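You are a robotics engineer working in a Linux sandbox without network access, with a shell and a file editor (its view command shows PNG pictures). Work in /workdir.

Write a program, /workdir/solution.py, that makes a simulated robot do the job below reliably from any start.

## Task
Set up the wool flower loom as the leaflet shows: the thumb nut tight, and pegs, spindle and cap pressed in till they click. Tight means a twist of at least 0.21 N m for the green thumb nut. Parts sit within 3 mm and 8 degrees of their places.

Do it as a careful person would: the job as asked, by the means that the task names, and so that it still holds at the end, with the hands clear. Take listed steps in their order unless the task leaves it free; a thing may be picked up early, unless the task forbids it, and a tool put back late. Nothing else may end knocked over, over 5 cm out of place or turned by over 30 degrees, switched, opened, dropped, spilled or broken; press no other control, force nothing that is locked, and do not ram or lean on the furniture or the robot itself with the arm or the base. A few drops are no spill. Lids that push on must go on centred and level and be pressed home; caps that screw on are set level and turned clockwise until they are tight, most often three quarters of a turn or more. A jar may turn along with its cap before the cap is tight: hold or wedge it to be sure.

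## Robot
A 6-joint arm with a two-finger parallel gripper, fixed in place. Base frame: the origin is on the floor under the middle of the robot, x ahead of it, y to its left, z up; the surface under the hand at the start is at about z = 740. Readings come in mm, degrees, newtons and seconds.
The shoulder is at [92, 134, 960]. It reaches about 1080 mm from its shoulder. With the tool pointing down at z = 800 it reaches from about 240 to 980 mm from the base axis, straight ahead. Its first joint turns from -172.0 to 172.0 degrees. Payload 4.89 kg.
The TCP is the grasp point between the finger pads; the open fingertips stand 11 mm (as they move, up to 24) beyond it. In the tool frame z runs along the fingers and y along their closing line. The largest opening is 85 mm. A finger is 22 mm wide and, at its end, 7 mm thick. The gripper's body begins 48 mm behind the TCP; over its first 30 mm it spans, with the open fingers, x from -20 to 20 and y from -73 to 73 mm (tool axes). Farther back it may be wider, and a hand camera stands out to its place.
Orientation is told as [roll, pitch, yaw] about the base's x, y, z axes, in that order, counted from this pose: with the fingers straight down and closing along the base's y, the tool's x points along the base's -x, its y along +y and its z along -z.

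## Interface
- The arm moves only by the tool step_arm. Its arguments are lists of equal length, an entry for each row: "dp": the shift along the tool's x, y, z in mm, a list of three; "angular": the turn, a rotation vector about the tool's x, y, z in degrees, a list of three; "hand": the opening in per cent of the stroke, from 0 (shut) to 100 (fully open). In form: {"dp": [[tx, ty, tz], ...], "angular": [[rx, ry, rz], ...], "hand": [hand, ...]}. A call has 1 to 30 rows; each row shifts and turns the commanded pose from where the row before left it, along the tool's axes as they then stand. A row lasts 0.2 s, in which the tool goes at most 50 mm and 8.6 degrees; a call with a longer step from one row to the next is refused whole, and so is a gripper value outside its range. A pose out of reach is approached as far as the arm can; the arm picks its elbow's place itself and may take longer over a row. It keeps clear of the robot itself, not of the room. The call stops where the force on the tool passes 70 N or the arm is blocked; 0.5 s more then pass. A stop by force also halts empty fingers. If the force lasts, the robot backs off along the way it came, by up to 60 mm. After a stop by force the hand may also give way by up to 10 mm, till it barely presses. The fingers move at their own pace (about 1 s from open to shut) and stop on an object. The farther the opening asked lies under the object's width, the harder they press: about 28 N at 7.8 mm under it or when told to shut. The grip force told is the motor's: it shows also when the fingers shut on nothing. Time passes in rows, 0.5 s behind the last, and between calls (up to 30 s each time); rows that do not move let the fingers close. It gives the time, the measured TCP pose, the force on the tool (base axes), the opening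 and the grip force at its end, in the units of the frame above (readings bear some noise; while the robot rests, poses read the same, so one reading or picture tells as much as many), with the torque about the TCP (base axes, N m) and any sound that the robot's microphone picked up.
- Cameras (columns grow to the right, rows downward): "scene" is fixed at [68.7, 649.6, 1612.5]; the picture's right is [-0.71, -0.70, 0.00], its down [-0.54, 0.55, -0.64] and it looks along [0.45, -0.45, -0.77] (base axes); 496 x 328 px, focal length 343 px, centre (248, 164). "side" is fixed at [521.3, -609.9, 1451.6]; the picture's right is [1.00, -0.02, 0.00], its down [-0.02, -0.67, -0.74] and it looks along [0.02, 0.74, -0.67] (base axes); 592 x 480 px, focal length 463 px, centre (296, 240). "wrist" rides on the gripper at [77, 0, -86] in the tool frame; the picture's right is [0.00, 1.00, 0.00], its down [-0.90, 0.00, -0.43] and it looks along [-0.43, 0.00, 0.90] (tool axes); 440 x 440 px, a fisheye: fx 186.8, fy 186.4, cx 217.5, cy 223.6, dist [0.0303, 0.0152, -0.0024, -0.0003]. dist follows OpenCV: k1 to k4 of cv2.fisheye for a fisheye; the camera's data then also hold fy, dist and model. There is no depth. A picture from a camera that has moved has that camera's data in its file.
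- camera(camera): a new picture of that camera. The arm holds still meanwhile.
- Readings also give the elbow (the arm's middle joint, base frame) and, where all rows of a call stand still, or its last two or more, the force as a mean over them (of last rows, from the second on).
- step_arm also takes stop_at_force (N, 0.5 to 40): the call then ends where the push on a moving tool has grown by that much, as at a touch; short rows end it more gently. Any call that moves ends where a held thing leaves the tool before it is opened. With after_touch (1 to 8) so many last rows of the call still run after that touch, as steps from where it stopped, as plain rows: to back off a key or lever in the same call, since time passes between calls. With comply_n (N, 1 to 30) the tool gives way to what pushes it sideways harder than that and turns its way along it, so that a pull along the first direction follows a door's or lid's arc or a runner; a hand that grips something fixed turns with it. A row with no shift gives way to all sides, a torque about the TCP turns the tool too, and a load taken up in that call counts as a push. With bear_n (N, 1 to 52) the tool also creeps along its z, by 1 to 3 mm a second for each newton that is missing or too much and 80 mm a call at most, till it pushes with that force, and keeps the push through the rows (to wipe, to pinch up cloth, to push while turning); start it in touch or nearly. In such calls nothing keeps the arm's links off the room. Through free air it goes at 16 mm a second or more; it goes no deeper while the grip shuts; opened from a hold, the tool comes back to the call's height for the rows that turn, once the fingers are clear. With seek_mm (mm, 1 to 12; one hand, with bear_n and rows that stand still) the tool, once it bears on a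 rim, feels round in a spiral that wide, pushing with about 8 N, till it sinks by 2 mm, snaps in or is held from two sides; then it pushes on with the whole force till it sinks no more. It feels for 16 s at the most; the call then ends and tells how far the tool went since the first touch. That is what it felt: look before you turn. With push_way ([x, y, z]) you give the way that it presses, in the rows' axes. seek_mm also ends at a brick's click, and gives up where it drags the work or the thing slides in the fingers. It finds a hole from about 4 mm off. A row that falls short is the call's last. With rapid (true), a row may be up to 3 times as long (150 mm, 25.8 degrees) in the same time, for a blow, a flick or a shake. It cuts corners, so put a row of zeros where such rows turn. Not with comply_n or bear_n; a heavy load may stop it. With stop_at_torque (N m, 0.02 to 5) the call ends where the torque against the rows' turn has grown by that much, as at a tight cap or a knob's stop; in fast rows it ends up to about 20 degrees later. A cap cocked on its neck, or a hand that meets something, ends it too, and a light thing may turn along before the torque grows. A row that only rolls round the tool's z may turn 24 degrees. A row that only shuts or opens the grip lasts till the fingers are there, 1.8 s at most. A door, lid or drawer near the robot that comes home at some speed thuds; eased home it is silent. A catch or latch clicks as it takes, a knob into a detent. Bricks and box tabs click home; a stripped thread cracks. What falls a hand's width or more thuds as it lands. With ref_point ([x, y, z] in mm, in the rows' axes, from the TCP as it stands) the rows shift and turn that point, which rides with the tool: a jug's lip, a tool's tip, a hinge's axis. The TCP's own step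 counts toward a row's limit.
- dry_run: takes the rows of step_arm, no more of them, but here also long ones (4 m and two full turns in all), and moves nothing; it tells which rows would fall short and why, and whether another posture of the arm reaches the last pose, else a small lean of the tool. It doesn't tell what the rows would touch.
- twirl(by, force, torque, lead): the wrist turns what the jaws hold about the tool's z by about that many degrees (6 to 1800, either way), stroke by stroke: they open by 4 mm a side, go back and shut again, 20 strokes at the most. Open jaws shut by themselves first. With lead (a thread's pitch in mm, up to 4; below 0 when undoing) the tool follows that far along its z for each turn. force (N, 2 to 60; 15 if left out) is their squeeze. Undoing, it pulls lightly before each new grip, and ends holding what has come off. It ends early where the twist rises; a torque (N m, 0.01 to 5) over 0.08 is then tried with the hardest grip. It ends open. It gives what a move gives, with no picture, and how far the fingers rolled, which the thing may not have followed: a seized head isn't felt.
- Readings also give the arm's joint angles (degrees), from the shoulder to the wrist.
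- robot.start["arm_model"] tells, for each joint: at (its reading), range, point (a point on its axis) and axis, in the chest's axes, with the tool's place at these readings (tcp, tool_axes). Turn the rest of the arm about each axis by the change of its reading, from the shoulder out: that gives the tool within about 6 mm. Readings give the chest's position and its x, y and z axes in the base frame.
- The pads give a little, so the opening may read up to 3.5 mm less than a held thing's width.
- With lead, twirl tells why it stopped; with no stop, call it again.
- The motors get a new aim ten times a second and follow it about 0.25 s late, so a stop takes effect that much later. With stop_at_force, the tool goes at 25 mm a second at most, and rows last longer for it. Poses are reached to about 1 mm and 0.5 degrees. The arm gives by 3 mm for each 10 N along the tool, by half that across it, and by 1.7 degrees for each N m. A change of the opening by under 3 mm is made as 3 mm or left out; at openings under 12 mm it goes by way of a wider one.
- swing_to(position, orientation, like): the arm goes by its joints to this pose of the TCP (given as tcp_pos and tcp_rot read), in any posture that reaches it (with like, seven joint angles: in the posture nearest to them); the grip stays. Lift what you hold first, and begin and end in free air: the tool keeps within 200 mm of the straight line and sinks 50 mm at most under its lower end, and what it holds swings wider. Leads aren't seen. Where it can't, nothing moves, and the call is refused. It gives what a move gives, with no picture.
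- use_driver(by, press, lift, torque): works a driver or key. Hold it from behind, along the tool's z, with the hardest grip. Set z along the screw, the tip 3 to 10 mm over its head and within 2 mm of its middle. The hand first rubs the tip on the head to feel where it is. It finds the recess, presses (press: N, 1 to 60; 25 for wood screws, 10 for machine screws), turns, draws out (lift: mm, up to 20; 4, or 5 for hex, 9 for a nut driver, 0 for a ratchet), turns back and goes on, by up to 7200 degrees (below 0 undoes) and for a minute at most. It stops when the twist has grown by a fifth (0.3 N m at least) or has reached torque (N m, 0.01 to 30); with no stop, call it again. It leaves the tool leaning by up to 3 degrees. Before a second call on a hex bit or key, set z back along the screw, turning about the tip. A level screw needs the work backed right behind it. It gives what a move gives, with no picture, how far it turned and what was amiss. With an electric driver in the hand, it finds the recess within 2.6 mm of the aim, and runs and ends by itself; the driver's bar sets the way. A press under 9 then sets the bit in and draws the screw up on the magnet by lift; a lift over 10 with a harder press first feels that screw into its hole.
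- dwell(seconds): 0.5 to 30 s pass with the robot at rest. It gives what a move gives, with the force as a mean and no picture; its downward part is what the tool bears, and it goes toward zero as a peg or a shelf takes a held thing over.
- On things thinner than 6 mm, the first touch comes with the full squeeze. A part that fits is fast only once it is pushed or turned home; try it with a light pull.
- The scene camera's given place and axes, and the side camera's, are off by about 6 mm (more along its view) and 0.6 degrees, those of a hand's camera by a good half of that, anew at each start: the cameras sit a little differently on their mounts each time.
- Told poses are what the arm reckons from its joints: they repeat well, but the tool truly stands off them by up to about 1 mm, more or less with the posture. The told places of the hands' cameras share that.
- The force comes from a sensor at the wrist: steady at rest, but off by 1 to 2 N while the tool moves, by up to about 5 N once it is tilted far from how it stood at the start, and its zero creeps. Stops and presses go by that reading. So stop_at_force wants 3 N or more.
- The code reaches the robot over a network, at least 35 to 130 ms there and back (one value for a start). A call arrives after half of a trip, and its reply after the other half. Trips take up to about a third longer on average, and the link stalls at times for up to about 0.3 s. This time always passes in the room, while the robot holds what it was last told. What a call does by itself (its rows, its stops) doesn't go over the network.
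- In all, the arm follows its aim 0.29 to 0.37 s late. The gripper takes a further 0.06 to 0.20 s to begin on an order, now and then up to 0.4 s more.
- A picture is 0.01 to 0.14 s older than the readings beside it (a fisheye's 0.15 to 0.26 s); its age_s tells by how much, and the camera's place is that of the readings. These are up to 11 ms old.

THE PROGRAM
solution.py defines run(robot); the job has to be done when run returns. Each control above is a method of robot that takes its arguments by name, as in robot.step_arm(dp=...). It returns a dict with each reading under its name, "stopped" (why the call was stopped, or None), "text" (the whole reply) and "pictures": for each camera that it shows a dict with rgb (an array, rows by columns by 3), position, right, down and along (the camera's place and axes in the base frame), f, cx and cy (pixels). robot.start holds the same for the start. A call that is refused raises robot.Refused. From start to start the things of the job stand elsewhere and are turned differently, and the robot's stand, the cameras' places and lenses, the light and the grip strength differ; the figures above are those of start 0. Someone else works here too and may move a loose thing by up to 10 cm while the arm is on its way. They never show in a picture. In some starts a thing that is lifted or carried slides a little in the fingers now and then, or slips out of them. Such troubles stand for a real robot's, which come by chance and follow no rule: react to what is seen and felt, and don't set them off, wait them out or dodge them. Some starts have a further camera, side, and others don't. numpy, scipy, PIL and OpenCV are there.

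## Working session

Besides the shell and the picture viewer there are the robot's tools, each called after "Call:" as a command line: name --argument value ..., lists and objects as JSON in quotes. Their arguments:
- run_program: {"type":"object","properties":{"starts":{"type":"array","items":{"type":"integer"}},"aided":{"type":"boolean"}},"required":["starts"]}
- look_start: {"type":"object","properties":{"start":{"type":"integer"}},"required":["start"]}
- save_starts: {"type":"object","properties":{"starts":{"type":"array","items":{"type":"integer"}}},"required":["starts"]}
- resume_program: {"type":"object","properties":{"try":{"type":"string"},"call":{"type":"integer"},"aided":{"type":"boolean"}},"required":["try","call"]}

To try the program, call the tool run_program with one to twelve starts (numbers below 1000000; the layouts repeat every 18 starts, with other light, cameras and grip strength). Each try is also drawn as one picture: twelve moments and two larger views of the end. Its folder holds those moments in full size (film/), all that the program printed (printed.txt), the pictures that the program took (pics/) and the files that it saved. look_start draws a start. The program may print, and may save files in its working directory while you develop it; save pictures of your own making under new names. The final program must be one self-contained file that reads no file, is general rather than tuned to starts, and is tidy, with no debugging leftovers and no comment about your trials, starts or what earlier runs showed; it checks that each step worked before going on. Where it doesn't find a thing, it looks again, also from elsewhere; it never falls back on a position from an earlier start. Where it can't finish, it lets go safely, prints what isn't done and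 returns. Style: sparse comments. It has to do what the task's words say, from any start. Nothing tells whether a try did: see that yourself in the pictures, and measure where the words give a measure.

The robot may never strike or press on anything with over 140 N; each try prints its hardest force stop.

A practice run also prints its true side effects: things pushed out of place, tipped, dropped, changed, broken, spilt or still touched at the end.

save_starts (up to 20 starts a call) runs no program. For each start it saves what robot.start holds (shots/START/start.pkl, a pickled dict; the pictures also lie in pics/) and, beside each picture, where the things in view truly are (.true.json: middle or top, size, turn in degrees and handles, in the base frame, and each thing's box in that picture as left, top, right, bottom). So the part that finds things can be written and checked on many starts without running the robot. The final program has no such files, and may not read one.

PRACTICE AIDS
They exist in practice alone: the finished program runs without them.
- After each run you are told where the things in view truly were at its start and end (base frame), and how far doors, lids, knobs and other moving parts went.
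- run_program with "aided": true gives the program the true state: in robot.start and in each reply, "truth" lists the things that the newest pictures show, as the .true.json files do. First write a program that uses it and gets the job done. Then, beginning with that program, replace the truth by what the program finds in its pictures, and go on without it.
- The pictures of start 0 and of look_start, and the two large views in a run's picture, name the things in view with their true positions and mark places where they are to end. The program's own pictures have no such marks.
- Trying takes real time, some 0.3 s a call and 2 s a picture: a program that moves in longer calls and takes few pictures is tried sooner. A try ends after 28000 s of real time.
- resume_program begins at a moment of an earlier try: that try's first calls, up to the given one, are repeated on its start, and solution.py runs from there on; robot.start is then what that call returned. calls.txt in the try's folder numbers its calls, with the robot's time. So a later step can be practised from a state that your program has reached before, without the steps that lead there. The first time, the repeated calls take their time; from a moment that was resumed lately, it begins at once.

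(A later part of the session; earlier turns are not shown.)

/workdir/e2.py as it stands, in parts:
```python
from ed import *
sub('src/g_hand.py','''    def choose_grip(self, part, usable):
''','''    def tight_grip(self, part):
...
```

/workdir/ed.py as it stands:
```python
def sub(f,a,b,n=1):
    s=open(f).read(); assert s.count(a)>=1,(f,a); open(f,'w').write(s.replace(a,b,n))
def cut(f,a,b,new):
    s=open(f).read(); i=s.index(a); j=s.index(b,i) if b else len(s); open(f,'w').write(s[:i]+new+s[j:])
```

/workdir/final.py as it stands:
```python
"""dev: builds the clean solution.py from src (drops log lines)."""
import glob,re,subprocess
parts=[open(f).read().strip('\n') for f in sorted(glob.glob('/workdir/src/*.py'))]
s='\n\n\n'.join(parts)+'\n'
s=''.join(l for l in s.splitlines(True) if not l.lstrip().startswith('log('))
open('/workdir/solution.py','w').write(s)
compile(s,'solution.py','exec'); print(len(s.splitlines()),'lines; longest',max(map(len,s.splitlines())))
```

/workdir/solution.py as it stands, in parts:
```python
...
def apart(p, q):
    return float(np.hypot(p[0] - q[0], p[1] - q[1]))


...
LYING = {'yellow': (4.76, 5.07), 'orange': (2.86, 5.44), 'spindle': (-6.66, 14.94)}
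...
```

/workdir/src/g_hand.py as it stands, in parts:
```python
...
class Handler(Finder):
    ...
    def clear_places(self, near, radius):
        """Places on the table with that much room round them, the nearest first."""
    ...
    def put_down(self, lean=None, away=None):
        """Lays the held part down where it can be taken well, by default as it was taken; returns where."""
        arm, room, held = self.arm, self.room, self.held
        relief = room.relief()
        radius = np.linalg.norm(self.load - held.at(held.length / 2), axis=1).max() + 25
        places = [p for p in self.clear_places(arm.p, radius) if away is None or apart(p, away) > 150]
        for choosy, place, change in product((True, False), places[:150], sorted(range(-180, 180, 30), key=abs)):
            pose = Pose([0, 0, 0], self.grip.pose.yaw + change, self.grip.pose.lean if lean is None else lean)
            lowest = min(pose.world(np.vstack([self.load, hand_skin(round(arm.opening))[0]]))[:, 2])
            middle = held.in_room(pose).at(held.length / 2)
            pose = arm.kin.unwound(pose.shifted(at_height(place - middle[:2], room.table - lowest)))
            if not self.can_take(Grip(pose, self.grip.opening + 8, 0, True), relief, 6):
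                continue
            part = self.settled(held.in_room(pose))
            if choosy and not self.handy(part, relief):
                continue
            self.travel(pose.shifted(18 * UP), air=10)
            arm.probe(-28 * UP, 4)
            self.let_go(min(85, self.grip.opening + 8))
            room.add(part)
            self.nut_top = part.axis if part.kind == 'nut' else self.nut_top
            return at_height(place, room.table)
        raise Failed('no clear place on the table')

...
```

```bash
cd /workdir; uptime; nproc; grep -v -E "snap|poses|not found" runs/054_start221/log.txt | cut -c1-170 | sed -n 5,40p; python3 final.py; python3 unused.py; cp solution.py v/clean_055.py; grep -n "log(" solution.py; df -h /workdir | tail -1
```

```text
 06:30:54 up 16:23,  0 users,  load average: 0.03, 0.42, 0.68
2
[636] sweep room ([728.53, 80.34, 767.75], 89.9, 14.0) ([563.53, 80.69, 767.75], 89.9, 14.0) 2
[638] still guide [0.0, -0.5] 0.45
[642] swept room [114.87, 0.31, -0.25] [-0.5, 1.0, 0.9]
[652] inspected ('guide', [599.32, 92.42, 748.02], [0.997, -0.074, -0.007], -94.0) 0.78 [639.6, 89.9, 743.9]
[652] fetch ('guide', [599.32, 92.42, 749.52], [0.997, -0.074, -0.007], -94.0) False None (95.0, 0.0, 77.9, 69.9)
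[654] still guide [-0.5, 0.5] 0.62
[658] touch [0.06, 0.32, 0.81]
[661] gripped guide 69.9 69.1 24.9 [-0.64, -0.08, 4.51]
[662] way 0 False 12.0 1.06
[675] inspected ('guide', [491.17, 79.97, 744.93], [0.829, -0.559, 0.005], 53.9) 0.89 [524.52, 57.35, 743.9]
[675] fetch ('guide', [491.17, 79.97, 746.43], [0.829, -0.559, 0.005], 53.9) False -59.7 (180.0, 30.0, 22, 10)
[677] still guide [-1.5, 0.5] 0.61
[681] touch [-0.29, -0.32, -1.92]
[683] gripped guide 10 10.1 25.3 [-0.29, -0.32, -0.82]
[684] way 0 False 12.0 8.09
[697] inspected ('guide', [520.09, 59.12, 739.74], [0.002, -0.006, 1.0], 116.0) 0.9 [520.33, 57.98, 787.9]
[697] fetch ('guide', [520.18, 58.9, 739.9], [0.0, 0.0, 1.0], 116.0) True None (25.97, 0.0, 26, 10)
[699] still guide [0.0, 0.0] 0.61
[703] gripped guide 10 10.1 25.7 [0.02, -0.3, 0.19]
[704] way 0 False 0.0 -2.12
[708] push 5 [-0.31, 0.22, 5.4] 
[709] push 10 [-0.51, 0.12, 5.5] 
[715] rests [0.13, -0.22, -0.4]
[716] pressed [0.03, 0.18, -0.4] 
[717] STATE s14 call 717
[718] ALL DONE cpu 580.25
1999 lines; longest 126
def run 1988
252:        logs = np.log(blur(self.rgb, 0.6) + 6)
/dev/vda        252G  9.9G   72G  13% /
```

```bash
cd /workdir; python3 - <<'E'
from ed import *
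sub('src/g_hand.py','''        places = [p for p in self.clear_places(arm.p, radius) if away is None or apart(p, away) > 150]
        for choosy, place, change in product((True, False), places[:150], sorted(range(-180, 180, 30), key=abs)):
''','''        places = [p for p in self.clear_places(arm.p, radius) if away is None or apart(p, away) > 150][:150]
        choices = [(True, p) for p in places[::1 if held.kind in LYING else 5]] + [(False, p) for p in places]
        for (choosy, place), change in product(choices, sorted(range(-180, 180, 30), key=abs)):
''')
E
python3 final.py; python3 unused.py; cp solution.py v/clean_055.py; diff v/clean_051.py solution.py
```

```text
2000 lines; longest 126
def run 1989
1070a1071,1089
>     def detours(self, here, goal):
>         """Stations that take the load round the disc rather than over its pegs: a wide way and a close one."""
>         if not len(self.load) or len(self.room.fitted) < 3 or apart(here.p, goal.p) < 40:
>             return
>         centre, middle = self.room.fitted[0].foot, self.load.mean(0)
>         start, end = here.world(middle), goal.world(middle)
>         first = bearing(start - centre)
>         angle = wrap(bearing(end - centre) - first)
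>         for radius, cut in ((120, 0), (95, 45)):
>             lead, tail = (np.degrees(np.arccos(radius / max(radius, apart(p, centre)))) for p in (start, end))
>             arc = abs(angle) - lead - max(tail, cut)
>             if arc < 5:
>                 return
>             bearings = first + np.sign(angle) * (lead + np.linspace(0, arc, 2 + int(arc / 40)))
>             spots = [centre + radius * heading(a) for a in bearings]
>             lengths = np.cumsum([apart(a, b) for a, b in zip([start] + spots, spots + [end])])
>             poses = [here.towards(goal, length / lengths[-1]) for length in lengths]
>             yield [pose.shifted(at_height(spot - pose.world(middle), 0)) for pose, spot in zip(poses, spots)]
> 
1073c1092
<         middle = here.towards(goal, 0.5)
---
>         middle, (low, high) = here.towards(goal, 0.5), sorted([here.p[2], goal.p[2]])
1076,1081c1095,1101
<         ways = [[here, goal], [here, inner, goal], [here, Pose(inner.p, here.yaw), Pose(inner.p, goal.yaw), goal]]
<         for z in np.arange(min(here.p[2], goal.p[2]), max(here.p[2], goal.p[2], self.room.table + 330) + 12, 12):
<             for way in ways:
<                 way = [s.lifted(max(z, s.p[2]) if s is here or s is goal else z) for s in way]
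<                 if self.open_way(way, relief, air):
<                     return way
---
>         direct = [[], [inner], [Pose(inner.p, here.yaw), Pose(inner.p, goal.yaw)]]
>         ways = [(z, detour) for detour in self.detours(here, goal) for z in np.arange(low, high + 75, 12)]
>         ways += product(np.arange(low, max(high, self.room.table + 330) + 12, 12), direct)
>         for z, stations in ways:
>             way = [here.lifted(max(z, here.p[2])), *(s.lifted(z) for s in stations), goal.lifted(max(z, goal.p[2]))]
>             if self.open_way(way, relief, air):
>                 return way
1535a1556,1562
>     def handy(self, part, relief):
>         """Whether a part that lies there could be taken well."""
>         if part.kind in LYING:
>             part = lying(part.kind, *part.at(part.length / 2)[:2], bearing(part.axis), self.room.table)
>             return any(self.slant_grips(part, relief, [9]))
>         return abs(part.slope()) > 20 or any(self.righting_grips(part, relief, False))
> 
1539c1566
<         relief, kind = room.relief(), held.kind
---
>         relief = room.relief()
1541,1542c1568,1570
<         places = [p for p in self.clear_places(arm.p, radius) if away is None or apart(p, away) > 150]
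<         for place, change in product(places[:150], sorted(range(-180, 180, 30), key=abs)):
---
>         places = [p for p in self.clear_places(arm.p, radius) if away is None or apart(p, away) > 150][:150]
>         choices = [(True, p) for p in places[::1 if held.kind in LYING else 5]] + [(False, p) for p in places]
>         for (choosy, place), change in product(choices, sorted(range(-180, 180, 30), key=abs)):
1550,1552c1578
<             if kind in LYING and not any(self.slant_grips(lying(kind, *place, bearing(part.axis), room.table), relief, [9])):
<                 continue
<             if kind not in LYING and abs(part.slope()) < 20 and not any(self.righting_grips(part, relief, False)):
---
>             if choosy and not self.handy(part, relief):
1558c1584
<             self.nut_top = part.axis if kind == 'nut' else self.nut_top
---
>             self.nut_top = part.axis if part.kind == 'nut' else self.nut_top
1604c1630,1631
<             except Missed:
---
>             except Missed as why:
>                 print('Setback: %s.' % why)
1646,1648c1673,1676
<             rear = at_height(middle, floor + 2 + tip_reach(0)) - (np.max((middle - points) @ way) + 13) * way
<             for back, side, half in product(range(5, 90, 5), (0, 3, -3, 6, -6, 9, -9, 12, -12), (90, -90)):
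<                 first = self.arm.kin.unwound(Pose(rear - back * way + side * across, yaw + half))
---
>             rear = at_height(middle, max(floor, room.table) + 2) - (np.max((middle - points) @ way) + 13) * way
>             for lean, back, side, half in product((0, 14), range(5, 90, 5), (0, 3, -3, 6, -6, 9, -9, 12, -12), (90, -90)):
>                 tips = rear - back * way + side * across + 11 * np.sin(np.radians(lean)) * UP
>                 first = self.arm.kin.unwound(pose_with([0, 0, tip_reach(0)], tips, yaw + half, lean))
1956a1985
>             print('Setback: %s.' % fault)
```

Call:
run_program --starts '[225,226,227,228,229,230,231,232,233,234,235,236]'

```text
start 225: the program ran to its end; ended at 1232 s after 489 calls; force stops 0; side effects: none; picture: runs/055_start225/film.png
truly, at the start (base frame, mm): white petal disc middle [481.0, 584.0, 755.0], turned 146.0 degrees; orange wool bobbin middle [682.0, 696.0, 770.0], turned -145.0 degrees; blue yarn guide middle [637.0, -10.0, 782.0], turned -90.0 degrees; green thumb nut middle [590.0, 781.0, 748.0], turned -165.0 degrees; orange loom peg middle [599.0, -122.0, 747.0], turned -150.0 degrees; orange loom peg middle [466.0, 224.0, 747.0], turned 66.0 degrees; orange loom peg middle [483.0, 100.0, 747.0], turned -21.0 degrees; orange loom peg middle [514.0, 169.0, 747.0], turned 4.0 degrees; yellow loom peg middle [721.0, 8.0, 747.0], turned -100.0 degrees; yellow loom peg middle [696.0, -69.0, 747.0], turned -28.0 degrees; yellow loom peg middle [679.0, 40.0, 747.0], turned -10.0 degrees; yellow loom peg middle [675.0, -126.0, 747.0], turned -140.0 degrees; wooden spindle middle [461.0, -54.0, 750.0], turned -78.0 degrees; red spindle cap middle [515.0, -129.0, 750.0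], turned -167.0 degrees; peg block middle [595.0, 32.0, 750.0], turned -90.0 degrees
truly, at the end (base frame, mm): white petal disc middle [605.0, 355.0, 777.0], turned -90.0 degrees; orange wool bobbin middle [629.0, 195.0, 797.0], turned -173.0 degrees; blue yarn guide middle [560.0, 245.0, 782.0], turned -90.0 degrees; green thumb nut middle [605.0, 355.0, 800.0], turned 151.0 degrees; orange loom peg middle [605.0, 297.0, 793.0], turned -70.0 degrees; orange loom peg middle [605.0, 413.0, 793.0], turned 65.0 degrees; orange loom peg middle [663.0, 355.0, 793.0], turned -67.0 degrees; orange loom peg middle [547.0, 356.0, 793.0], turned 168.0 degrees; yellow loom peg middle [572.0, 322.0, 785.0], turned -84.0 degrees; yellow loom peg middle [638.0, 389.0, 785.0], turned 66.0 degrees; yellow loom peg middle [638.0, 322.0, 785.0], turned -29.0 degrees; yellow loom peg middle [572.0, 389.0, 785.0], turned 77.0 degrees; wooden spindle middle [630.0, 195.0, 794.0], turned 74.0 degrees; red spindle cap middle [630.0, 195.0, 839.0], turned -136.0 degrees; peg block middle [595.0, 32.0, 750.0], turned -90.0 degrees; leaflet middle [896.0, 313.0, 873.0], turned -100.0 degrees
The loom is set up.

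start 226: the program ran to its end; ended at 1252 s after 486 calls; force stops 0; side effects: none; picture: runs/055_start226/film.png
truly, at the start (base frame, mm): white petal disc middle [869.0, 472.0, 755.0], turned 160.0 degrees; orange wool bobbin middle [677.0, 468.0, 770.0], turned -134.0 degrees; blue yarn guide middle [779.0, -74.0, 782.0], turned -88.0 degrees; green thumb nut middle [787.0, 735.0, 748.0], turned 137.0 degrees; orange loom peg middle [661.0, -159.0, 747.0], turned -25.0 degrees; orange loom peg middle [608.0, 197.0, 747.0], turned -154.0 degrees; orange loom peg middle [729.0, 62.0, 747.0], turned -100.0 degrees; orange loom peg middle [825.0, 40.0, 747.0], turned 33.0 degrees; yellow loom peg middle [660.0, 4.0, 747.0], turned 144.0 degrees; yellow loom peg middle [642.0, 255.0, 747.0], turned 89.0 degrees; yellow loom peg middle [788.0, -197.0, 747.0], turned -166.0 degrees; yellow loom peg middle [857.0, -53.0, 747.0], turned 99.0 degrees; wooden spindle middle [566.0, 97.0, 750.0], turned -81.0 degrees; red spindle cap middle [750.0, -174.0, 750.0], turned 1.0 degrees; peg block middle [735.0, -33.0, 750.0], turned -88.0 degrees
truly, at the end (base frame, mm): white petal disc middle [755.0, 305.0, 777.0], turned -90.0 degrees; orange wool bobbin middle [780.0, 145.0, 797.0], turned -158.0 degrees; blue yarn guide middle [710.0, 195.0, 782.0], turned -90.0 degrees; green thumb nut middle [755.0, 305.0, 800.0], turned 96.0 degrees; orange loom peg middle [697.0, 305.0, 793.0], turned 146.0 degrees; orange loom peg middle [813.0, 305.0, 793.0], turned -54.0 degrees; orange loom peg middle [755.0, 247.0, 793.0], turned -55.0 degrees; orange loom peg middle [755.0, 363.0, 793.0], turned 108.0 degrees; yellow loom peg middle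 [722.0, 338.0, 785.0], turned 102.0 degrees; yellow loom peg middle [722.0, 272.0, 785.0], turned -106.0 degrees; yellow loom peg middle [788.0, 339.0, 785.0], turned 67.0 degrees; yellow loom peg middle [788.0, 272.0, 785.0], turned -62.0 degrees; wooden spindle middle [780.0, 145.0, 794.0], turned 55.0 degrees; red spindle cap middle [780.0, 145.0, 839.0], turned 14.0 degrees; peg block middle [735.0, -33.0, 750.0], turned -88.0 degrees; leaflet middle [1054.0, 139.0, 873.0], turned -102.0 degrees
The loom is set up.

start 227: the program ran to its end; ended at 1340 s after 533 calls; force stops 0; side effects: none; picture: runs/055_start227/film.png
truly, at the start (base frame, mm): white petal disc middle [480.0, 514.0, 755.0], turned -29.0 degrees; orange wool bobbin middle [737.0, 763.0, 770.0], turned 80.0 degrees; blue yarn guide middle [687.0, 40.0, 782.0], turned -90.0 degrees; green thumb nut middle [590.0, 670.0, 748.0], turned 121.0 degrees; orange loom peg middle [604.0, 181.0, 747.0], turned -21.0 degrees; orange loom peg middle [669.0, 186.0, 747.0], turned 97.0 degrees; orange loom peg middle [759.0, 223.0, 747.0], turned 2.0 degrees; orange loom peg middle [578.0, -125.0, 747.0], turned 127.0 degrees; yellow loom peg middle [756.0, 113.0, 747.0], turned -52.0 degrees; yellow loom peg middle [664.0, -86.0, 747.0], turned 148.0 degrees; yellow loom peg middle [698.0, -16.0, 747.0], turned -73.0 degrees; yellow loom peg middle [515.0, 334.0, 747.0], turned -96.0 degrees; wooden spindle middle [754.0, 358.0, 750.0], turned -170.0 degrees; red spindle cap middle [833.0, -66.0, 750.0], turned -104.0 degrees; peg block middle [645.0, 82.0, 750.0], turned -90.0 degrees
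truly, at the end (base frame, mm): white petal disc middle [655.0, 405.0, 777.0], turned -90.0 degrees; orange wool bobbin middle [680.0, 245.0, 797.0], turned 53.0 degrees; blue yarn guide middle [610.0, 295.0, 782.0], turned -90.0 degrees; green thumb nut middle [655.0, 405.0, 800.0], turned 82.0 degrees; orange loom peg middle [655.0, 347.0, 793.0], turned -126.0 degrees; orange loom peg middle [713.0, 405.0, 793.0], turned 15.0 degrees; orange loom peg middle [655.0, 463.0, 793.0], turned 88.0 degrees; orange loom peg middle [597.0, 405.0, 793.0], turned 166.0 degrees; yellow loom peg middle [621.0, 372.0, 785.0], turned -145.0 degrees; yellow loom peg middle [688.0, 438.0, 785.0], turned 114.0 degrees; yellow loom peg middle [688.0, 371.0, 785.0], turned -42.0 degrees; yellow loom peg middle [622.0, 438.0, 785.0], turned 107.0 degrees; wooden spindle middle [680.0, 245.0, 794.0], turned 51.0 degrees; red spindle cap middle [680.0, 245.0, 839.0], turned -100.0 degrees; peg block middle [645.0, 82.0, 750.0], turned -90.0 degrees; leaflet middle [955.0, 325.0, 873.0], turned -77.0 degrees
The loom is set up.

start 228: the program ran to its end; ended at 1211 s after 475 calls; force stops 0; side effects: none; picture: runs/055_start228/film.png
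truly, at the start (base frame, mm): white petal disc middle [475.0, 488.0, 755.0], turned -114.0 degrees; orange wool bobbin middle [611.0, 676.0, 770.0], turned 144.0 degrees; blue yarn guide middle [689.0, -37.0, 782.0], turned -92.0 degrees; green thumb nut middle [680.0, 546.0, 748.0], turned -141.0 degrees; orange loom peg middle [524.0, 39.0, 747.0], turned 86.0 degrees; orange loom peg middle [572.0, -73.0, 747.0], turned 92.0 degrees; orange loom peg middle [551.0, 170.0, 747.0], turned -143.0 degrees; orange loom peg middle [728.0, -5.0, 747.0], turned 173.0 degrees; yellow loom peg middle [507.0, 233.0, 747.0], turned -53.0 degrees; yellow loom peg middle [592.0, -180.0, 747.0], turned -167.0 degrees; yellow loom peg middle [589.0, -253.0, 747.0], turned -165.0 degrees; yellow loom peg middle [721.0, -167.0, 747.0], turned -138.0 degrees; wooden spindle middle [640.0, -145.0, 750.0], turned -127.0 degrees; red spindle cap middle [663.0, -242.0, 750.0], turned 75.0 degrees; peg block middle [648.0, 6.0, 750.0], turned -92.0 degrees
truly, at the end (base frame, mm): white petal disc middle [655.0, 305.0, 777.0], turned -91.0 degrees; orange wool bobbin middle [680.0, 144.0, 797.0], turned 108.0 degrees; blue yarn guide middle [610.0, 195.0, 782.0], turned -91.0 degrees; green thumb nut middle [655.0, 305.0, 800.0], turned -169.0 degrees; orange loom peg middle [713.0, 305.0, 793.0], turned -28.0 degrees; orange loom peg middle [656.0, 363.0, 793.0], turned 89.0 degrees; orange loom peg middle [655.0, 247.0, 793.0], turned -79.0 degrees; orange loom peg middle [597.0, 306.0, 793.0], turned 141.0 degrees; yellow loom peg middle [622.0, 272.0, 785.0], turned -57.0 degrees; yellow loom peg middle [689.0, 338.0, 785.0], turned 65.0 degrees; yellow loom peg middle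 [623.0, 339.0, 785.0], turned 55.0 degrees; yellow loom peg middle [688.0, 272.0, 785.0], turned -19.0 degrees; wooden spindle middle [680.0, 145.0, 794.0], turned 1.0 degrees; red spindle cap middle [680.0, 145.0, 839.0], turned 101.0 degrees; peg block middle [648.0, 6.0, 750.0], turned -92.0 degrees; leaflet middle [971.0, 175.0, 873.0], turned -85.0 degrees
The loom is set up.

start 229: the program ran to its end; ended at 1167 s after 460 calls; force stops 0; side effects: none; picture: runs/055_start229/film.png
truly, at the start (base frame, mm): white petal disc middle [558.0, 399.0, 755.0], turned 116.0 degrees; orange wool bobbin middle [713.0, 299.0, 770.0], turned -136.0 degrees; blue yarn guide middle [637.0, -160.0, 782.0], turned -90.0 degrees; green thumb nut middle [802.0, 593.0, 748.0], turned 166.0 degrees; orange loom peg middle [742.0, -141.0, 747.0], turned 77.0 degrees; orange loom peg middle [480.0, 204.0, 747.0], turned 145.0 degrees; orange loom peg middle [556.0, -16.0, 747.0], turned -100.0 degrees; orange loom peg middle [747.0, -66.0, 747.0], turned -4.0 degrees; yellow loom peg middle [528.0, -281.0, 747.0], turned -28.0 degrees; yellow loom peg middle [509.0, 134.0, 747.0], turned -124.0 degrees; yellow loom peg middle [470.0, 88.0, 747.0], turned 160.0 degrees; yellow loom peg middle [477.0, -135.0, 747.0], turned -71.0 degrees; wooden spindle middle [749.0, 76.0, 750.0], turned 4.0 degrees; red spindle cap middle [630.0, -276.0, 750.0], turned -1.0 degrees
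truly, at the end (base frame, mm): white petal disc middle [605.0, 205.0, 777.0], turned -89.0 degrees; orange wool bobbin middle [630.0, 45.0, 797.0], turned -155.0 degrees; blue yarn guide middle [560.0, 95.0, 782.0], turned -89.0 degrees; green thumb nut middle [605.0, 205.0, 800.0], turned 133.0 degrees; orange loom peg middle [604.0, 263.0, 793.0], turned 67.0 degrees; orange loom peg middle [605.0, 147.0, 793.0], turned -56.0 degrees; orange loom peg middle [663.0, 206.0, 793.0], turned 31.0 degrees; orange loom peg middle [547.0, 205.0, 793.0], turned 167.0 degrees; yellow loom peg middle [571.0, 238.0, 785.0], turned 81.0 degrees; yellow loom peg middle [638.0, 239.0, 785.0], turned 22.0 degrees; yellow loom peg middle [638.0, 172.0, 785.0], turned -83.0 degrees; yellow loom peg middle [572.0, 172.0, 785.0], turned -99.0 degrees; wooden spindle middle [630.0, 45.0, 794.0], turned 25.0 degrees; red spindle cap middle [630.0, 45.0, 839.0], turned 29.0 degrees; peg block middle [595.0, -118.0, 750.0], turned -90.0 degrees; leaflet middle [932.0, 109.0, 873.0], turned -102.0 degrees
The loom is set up.

start 230: the program ran to its end; ended at 1270 s after 478 calls; force stops 0; side effects: none; picture: runs/055_start230/film.png
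truly, at the start (base frame, mm): white petal disc middle [439.0, 475.0, 755.0], turned -151.0 degrees; orange wool bobbin middle [666.0, 684.0, 770.0], turned 89.0 degrees; blue yarn guide middle [724.0, 23.0, 782.0], turned -81.0 degrees; green thumb nut middle [657.0, 754.0, 748.0], turned -25.0 degrees; orange loom peg middle [776.0, 346.0, 747.0], turned 55.0 degrees; orange loom peg middle [678.0, -172.0, 747.0], turned 172.0 degrees; orange loom peg middle [512.0, -38.0, 747.0], turned 175.0 degrees; orange loom peg middle [530.0, 44.0, 747.0], turned -150.0 degrees; yellow loom peg middle [772.0, 261.0, 747.0], turned 49.0 degrees; yellow loom peg middle [754.0, 63.0, 747.0], turned 69.0 degrees; yellow loom peg middle [685.0, -93.0, 747.0], turned 14.0 degrees; yellow loom peg middle [589.0, 101.0, 747.0], turned -32.0 degrees; wooden spindle middle [518.0, 272.0, 750.0], turned -121.0 degrees; red spindle cap middle [789.0, -138.0, 750.0], turned 152.0 degrees
truly, at the end (base frame, mm): white petal disc middle [655.0, 355.0, 777.0], turned -90.0 degrees; orange wool bobbin middle [679.0, 195.0, 797.0], turned 60.0 degrees; blue yarn guide middle [610.0, 245.0, 782.0], turned -90.0 degrees; green thumb nut middle [655.0, 355.0, 800.0], turned -96.0 degrees; orange loom peg middle [597.0, 355.0, 793.0], turned 142.0 degrees; orange loom peg middle [655.0, 297.0, 793.0], turned -62.0 degrees; orange loom peg middle [655.0, 413.0, 793.0], turned 97.0 degrees; orange loom peg middle [713.0, 355.0, 793.0], turned -32.0 degrees; yellow loom peg middle [622.0, 389.0, 785.0], turned 104.0 degrees; yellow loom peg middle [622.0, 322.0, 785.0], turned -53.0 degrees; yellow loom peg middle [688.0, 322.0, 785.0], turned -51.0 degrees; yellow loom peg middle [688.0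, 389.0, 785.0], turned 97.0 degrees; wooden spindle middle [680.0, 195.0, 794.0], turned 53.0 degrees; red spindle cap middle [680.0, 195.0, 839.0], turned 163.0 degrees; peg block middle [676.0, 58.0, 750.0], turned -81.0 degrees; leaflet middle [951.0, 209.0, 873.0], turned -81.0 degrees
The loom is set up.

start 231: the program ran to its end; ended at 1302 s after 515 calls; force stops 0; side effects: none; picture: runs/055_start231/film.png
truly, at the start (base frame, mm): white petal disc middle [665.0, 481.0, 755.0], turned 38.0 degrees; orange wool bobbin middle [563.0, 721.0, 770.0], turned 127.0 degrees; blue yarn guide middle [637.0, -60.0, 782.0], turned -90.0 degrees; green thumb nut middle [451.0, 299.0, 748.0], turned -102.0 degrees; orange loom peg middle [668.0, -5.0, 747.0], turned -96.0 degrees; orange loom peg middle [670.0, -150.0, 747.0], turned 54.0 degrees; orange loom peg middle [702.0, -48.0, 747.0], turned -52.0 degrees; orange loom peg middle [707.0, -90.0, 747.0], turned -2.0 degrees; yellow loom peg middle [477.0, -111.0, 747.0], turned -46.0 degrees; yellow loom peg middle [631.0, -118.0, 747.0], turned 42.0 degrees; yellow loom peg middle [731.0, 91.0, 747.0], turned 46.0 degrees; yellow loom peg middle [559.0, 87.0, 747.0], turned -93.0 degrees; wooden spindle middle [718.0, 32.0, 750.0], turned -144.0 degrees; red spindle cap middle [611.0, -179.0, 750.0], turned 177.0 degrees; peg block middle [595.0, -18.0, 750.0], turned -90.0 degrees
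truly, at the end (base frame, mm): white petal disc middle [605.0, 305.0, 777.0], turned -90.0 degrees; orange wool bobbin middle [630.0, 145.0, 797.0], turned 88.0 degrees; blue yarn guide middle [560.0, 195.0, 782.0], turned -90.0 degrees; green thumb nut middle [605.0, 305.0, 800.0], turned -120.0 degrees; orange loom peg middle [605.0, 247.0, 793.0], turned -96.0 degrees; orange loom peg middle [663.0, 305.0, 793.0], turned 49.0 degrees; orange loom peg middle [547.0, 306.0, 793.0], turned 145.0 degrees; orange loom peg middle [605.0, 363.0, 793.0], turned 56.0 degrees; yellow loom peg middle [572.0, 339.0, 785.0], turned 79.0 degrees; yellow loom peg middle [638.0, 272.0, 785.0], turned -36.0 degrees; yellow loom peg middle [638.0, 339.0, 785.0], turned 25.0 degrees; yellow loom peg middle [572.0, 272.0, 785.0], turned -61.0 degrees; wooden spindle middle [630.0, 145.0, 794.0], turned 72.0 degrees; red spindle cap middle [630.0, 145.0, 839.0], turned -156.0 degrees; peg block middle [595.0, -18.0, 750.0], turned -90.0 degrees; leaflet middle [887.0, 224.0, 873.0], turned -89.0 degrees
Setback: the nut has been moved.
The loom is set up.

start 232: the program ran to its end; ended at 1406 s after 543 calls; force stops 0; side effects: none; picture: runs/055_start232/film.png
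truly, at the start (base frame, mm): white petal disc middle [701.0, 616.0, 755.0], turned 164.0 degrees; orange wool bobbin middle [558.0, 626.0, 770.0], turned -159.0 degrees; blue yarn guide middle [682.0, 31.0, 782.0], turned -82.0 degrees; green thumb nut middle [552.0, 479.0, 748.0], turned -131.0 degrees; orange loom peg middle [558.0, -32.0, 747.0], turned 139.0 degrees; orange loom peg middle [539.0, 223.0, 747.0], turned 33.0 degrees; orange loom peg middle [673.0, -48.0, 747.0], turned -148.0 degrees; orange loom peg middle [556.0, 41.0, 747.0], turned -174.0 degrees; yellow loom peg middle [763.0, 436.0, 747.0], turned 152.0 degrees; yellow loom peg middle [564.0, 198.0, 747.0], turned -151.0 degrees; yellow loom peg middle [677.0, -104.0, 747.0], turned 61.0 degrees; yellow loom peg middle [785.0, 258.0, 747.0], turned 86.0 degrees; wooden spindle middle [765.0, 379.0, 750.0], turned -165.0 degrees; red spindle cap middle [742.0, 120.0, 750.0], turned 158.0 degrees; peg block middle [635.0, 67.0, 750.0], turned -82.0 degrees
truly, at the end (base frame, mm): white petal disc middle [655.0, 405.0, 777.0], turned -90.0 degrees; orange wool bobbin middle [680.0, 245.0, 797.0], turned 166.0 degrees; blue yarn guide middle [610.0, 295.0, 782.0], turned -90.0 degrees; green thumb nut middle [655.0, 405.0, 800.0], turned -119.0 degrees; orange loom peg middle [713.0, 405.0, 793.0], turned -12.0 degrees; orange loom peg middle [597.0, 406.0, 793.0], turned 164.0 degrees; orange loom peg middle [655.0, 347.0, 793.0], turned -115.0 degrees; orange loom peg middle [655.0, 463.0, 793.0], turned 67.0 degrees; yellow loom peg middle [688.0, 372.0, 785.0], turned -7.0 degrees; yellow loom peg middle [621.0, 372.0, 785.0], turned -100.0 degrees; yellow loom peg middle [688.0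, 439.0, 785.0], turned 92.0 degrees; yellow loom peg middle [622.0, 439.0, 785.0], turned 107.0 degrees; wooden spindle middle [680.0, 245.0, 794.0], turned 7.0 degrees; red spindle cap middle [680.0, 245.0, 839.0], turned 149.0 degrees; peg block middle [635.0, 67.0, 750.0], turned -82.0 degrees; leaflet middle [949.0, 286.0, 873.0], turned -94.0 degrees
Setback: the arm was stopped on its way: stopped in row 11: the held thing left the tool; the commanded pose is now the measured one.
The loom is set up.

start 233: the program ran to its end; ended at 1165 s after 460 calls; force stops 0; side effects: none; picture: runs/055_start233/film.png
truly, at the start (base frame, mm): white petal disc middle [540.0, 477.0, 755.0], turned -145.0 degrees; orange wool bobbin middle [716.0, 742.0, 770.0], turned 11.0 degrees; blue yarn guide middle [737.0, -10.0, 782.0], turned -90.0 degrees; green thumb nut middle [691.0, 490.0, 748.0], turned 170.0 degrees; orange loom peg middle [739.0, 133.0, 747.0], turned 10.0 degrees; orange loom peg middle [708.0, -188.0, 747.0], turned 89.0 degrees; orange loom peg middle [601.0, 232.0, 747.0], turned 178.0 degrees; orange loom peg middle [575.0, -32.0, 747.0], turned -121.0 degrees; yellow loom peg middle [811.0, 23.0, 747.0], turned -88.0 degrees; yellow loom peg middle [579.0, 149.0, 747.0], turned -87.0 degrees; yellow loom peg middle [804.0, 131.0, 747.0], turned -97.0 degrees; wooden spindle middle [601.0, -109.0, 750.0], turned 88.0 degrees; red spindle cap middle [827.0, -167.0, 750.0], turned -95.0 degrees; peg block middle [695.0, 32.0, 750.0], turned -90.0 degrees
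truly, at the end (base frame, mm): white petal disc middle [705.0, 355.0, 777.0], turned -90.0 degrees; orange wool bobbin middle [730.0, 195.0, 797.0], turned -20.0 degrees; blue yarn guide middle [660.0, 245.0, 782.0], turned -90.0 degrees; green thumb nut middle [705.0, 355.0, 800.0], turned 143.0 degrees; orange loom peg middle [763.0, 355.0, 793.0], turned -48.0 degrees; orange loom peg middle [705.0, 413.0, 793.0], turned 108.0 degrees; orange loom peg middle [705.0, 297.0, 793.0], turned -78.0 degrees; orange loom peg middle [647.0, 356.0, 793.0], turned 166.0 degrees; yellow loom peg middle [672.0, 389.0, 785.0], turned 106.0 degrees; yellow loom peg middle [672.0, 322.0, 785.0], turned -101.0 degrees; yellow loom peg middle [739.0, 389.0, 785.0], turned 66.0 degrees; yellow loom peg middle [738.0, 322.0, 785.0], turned -70.0 degrees; wooden spindle middle [730.0, 195.0, 794.0], turned 77.0 degrees; red spindle cap middle [730.0, 195.0, 839.0], turned -83.0 degrees; peg block middle [695.0, 32.0, 750.0], turned -90.0 degrees; leaflet middle [959.0, 258.0, 873.0], turned -92.0 degrees
The loom is set up.

start 234: the program ran to its end; ended at 1139 s after 469 calls; force stops 0; side effects: none; picture: runs/055_start234/film.png
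truly, at the start (base frame, mm): white petal disc middle [456.0, 354.0, 755.0], turned 20.0 degrees; orange wool bobbin middle [471.0, 615.0, 770.0], turned 29.0 degrees; blue yarn guide middle [637.0, -110.0, 782.0], turned -90.0 degrees; green thumb nut middle [655.0, 496.0, 748.0], turned -70.0 degrees; orange loom peg middle [465.0, 19.0, 747.0], turned 75.0 degrees; orange loom peg middle [506.0, 92.0, 747.0], turned -101.0 degrees; orange loom peg middle [637.0, -232.0, 747.0], turned -141.0 degrees; orange loom peg middle [524.0, 38.0, 747.0], turned -132.0 degrees; yellow loom peg middle [712.0, 110.0, 747.0], turned 47.0 degrees; yellow loom peg middle [558.0, 38.0, 747.0], turned -130.0 degrees; yellow loom peg middle [688.0, -160.0, 747.0], turned -36.0 degrees; yellow loom peg middle [560.0, -265.0, 747.0], turned -167.0 degrees; wooden spindle middle [524.0, -204.0, 750.0], turned -121.0 degrees; red spindle cap middle [715.0, 4.0, 750.0], turned -5.0 degrees; peg block middle [595.0, -68.0, 750.0], turned -90.0 degrees
truly, at the end (base frame, mm): white petal disc middle [605.0, 255.0, 777.0], turned -90.0 degrees; orange wool bobbin middle [630.0, 94.0, 797.0], turned -15.0 degrees; blue yarn guide middle [560.0, 145.0, 782.0], turned -90.0 degrees; green thumb nut middle [605.0, 255.0, 800.0], turned -104.0 degrees; orange loom peg middle [605.0, 313.0, 793.0], turned 171.0 degrees; orange loom peg middle [547.0, 255.0, 793.0], turned 119.0 degrees; orange loom peg middle [605.0, 197.0, 793.0], turned -73.0 degrees; orange loom peg middle [663.0, 255.0, 793.0], turned -98.0 degrees; yellow loom peg middle [638.0, 222.0, 785.0], turned -27.0 degrees; yellow loom peg middle [638.0, 288.0, 785.0], turned 78.0 degrees; yellow loom peg middle [572.0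, 222.0, 785.0], turned -103.0 degrees; yellow loom peg middle [572.0, 288.0, 785.0], turned 108.0 degrees; wooden spindle middle [630.0, 95.0, 794.0], turned 19.0 degrees; red spindle cap middle [630.0, 95.0, 839.0], turned 83.0 degrees; peg block middle [595.0, -68.0, 750.0], turned -90.0 degrees; leaflet middle [915.0, 312.0, 873.0], turned -78.0 degrees
The loom is set up.

start 235: the program ran to its end; ended at 1272 s after 527 calls; force stops 0; side effects: none; picture: runs/055_start235/film.png
truly, at the start (base frame, mm): white petal disc middle [423.0, 600.0, 755.0], turned -15.0 degrees; orange wool bobbin middle [620.0, 825.0, 770.0], turned -70.0 degrees; blue yarn guide middle [622.0, 25.0, 782.0], turned -93.0 degrees; green thumb nut middle [801.0, 700.0, 748.0], turned -24.0 degrees; orange loom peg middle [600.0, -69.0, 747.0], turned 128.0 degrees; orange loom peg middle [747.0, 159.0, 747.0], turned 161.0 degrees; orange loom peg middle [752.0, 369.0, 747.0], turned 171.0 degrees; orange loom peg middle [745.0, 204.0, 747.0], turned -29.0 degrees; yellow loom peg middle [497.0, -17.0, 747.0], turned -53.0 degrees; yellow loom peg middle [530.0, 170.0, 747.0], turned 70.0 degrees; yellow loom peg middle [550.0, 315.0, 747.0], turned -130.0 degrees; yellow loom peg middle [535.0, 207.0, 747.0], turned -61.0 degrees; wooden spindle middle [589.0, -169.0, 750.0], turned -98.0 degrees; red spindle cap middle [775.0, 37.0, 750.0], turned -3.0 degrees; peg block middle [582.0, 69.0, 750.0], turned -93.0 degrees
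truly, at the end (base frame, mm): white petal disc middle [655.0, 405.0, 777.0], turned -90.0 degrees; orange wool bobbin middle [680.0, 245.0, 797.0], turned -103.0 degrees; blue yarn guide middle [610.0, 295.0, 782.0], turned -90.0 degrees; green thumb nut middle [655.0, 405.0, 800.0], turned -60.0 degrees; orange loom peg middle [655.0, 347.0, 793.0], turned -61.0 degrees; orange loom peg middle [654.0, 463.0, 793.0], turned 91.0 degrees; orange loom peg middle [713.0, 406.0, 793.0], turned -9.0 degrees; orange loom peg middle [597.0, 405.0, 793.0], turned 165.0 degrees; yellow loom peg middle [622.0, 372.0, 785.0], turned -83.0 degrees; yellow loom peg middle [621.0, 438.0, 785.0], turned 106.0 degrees; yellow loom peg middle [688.0, 372.0, 785.0], turned -46.0 degrees; yellow loom peg middle [688.0, 439.0, 785.0], turned 136.0 degrees; wooden spindle middle [680.0, 245.0, 794.0], turned 51.0 degrees; red spindle cap middle [680.0, 245.0, 839.0], turned 83.0 degrees; peg block middle [582.0, 69.0, 750.0], turned -93.0 degrees; leaflet middle [960.0, 394.0, 873.0], turned -93.0 degrees
The loom is set up.

start 236: the program ran to its end; ended at 1285 s after 505 calls; force stops 0; side effects: none; picture: runs/055_start236/film.png
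truly, at the start (base frame, mm): white petal disc middle [641.0, 531.0, 755.0], turned -150.0 degrees; orange wool bobbin middle [821.0, 504.0, 770.0], turned -94.0 degrees; blue yarn guide middle [737.0, -10.0, 782.0], turned -90.0 degrees; green thumb nut middle [528.0, 399.0, 748.0], turned 163.0 degrees; orange loom peg middle [879.0, -22.0, 747.0], turned -47.0 degrees; orange loom peg middle [575.0, 270.0, 747.0], turned -153.0 degrees; orange loom peg middle [624.0, 134.0, 747.0], turned -125.0 degrees; orange loom peg middle [581.0, -98.0, 747.0], turned -127.0 degrees; yellow loom peg middle [774.0, 30.0, 747.0], turned -17.0 degrees; yellow loom peg middle [581.0, 181.0, 747.0], turned -152.0 degrees; yellow loom peg middle [559.0, 121.0, 747.0], turned -151.0 degrees; yellow loom peg middle [783.0, 69.0, 747.0], turned 99.0 degrees; wooden spindle middle [845.0, -56.0, 750.0], turned -45.0 degrees; red spindle cap middle [809.0, -135.0, 750.0], turned 42.0 degrees; peg block middle [695.0, 32.0, 750.0], turned -90.0 degrees
truly, at the end (base frame, mm): white petal disc middle [705.0, 355.0, 777.0], turned -90.0 degrees; orange wool bobbin middle [730.0, 196.0, 797.0], turned -110.0 degrees; blue yarn guide middle [660.0, 245.0, 782.0], turned -90.0 degrees; green thumb nut middle [705.0, 355.0, 800.0], turned 130.0 degrees; orange loom peg middle [705.0, 413.0, 793.0], turned 112.0 degrees; orange loom peg middle [763.0, 356.0, 793.0], turned -61.0 degrees; orange loom peg middle [705.0, 297.0, 793.0], turned -10.0 degrees; orange loom peg middle [647.0, 355.0, 793.0], turned 148.0 degrees; yellow loom peg middle [738.0, 322.0, 785.0], turned -30.0 degrees; yellow loom peg middle [672.0, 322.0, 785.0], turned -77.0 degrees; yellow loom peg middle [671.0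, 388.0, 785.0], turned -139.0 degrees; yellow loom peg middle [738.0, 389.0, 785.0], turned 86.0 degrees; wooden spindle middle [730.0, 195.0, 794.0], turned 71.0 degrees; red spindle cap middle [730.0, 195.0, 839.0], turned 51.0 degrees; peg block middle [695.0, 32.0, 750.0], turned -90.0 degrees; leaflet middle [1026.0, 269.0, 873.0], turned -107.0 degrees
Setback: the arm was stopped on its way: stopped in row 21: the held thing left the tool; the commanded pose is now the measured one.
The loom is set up.
```

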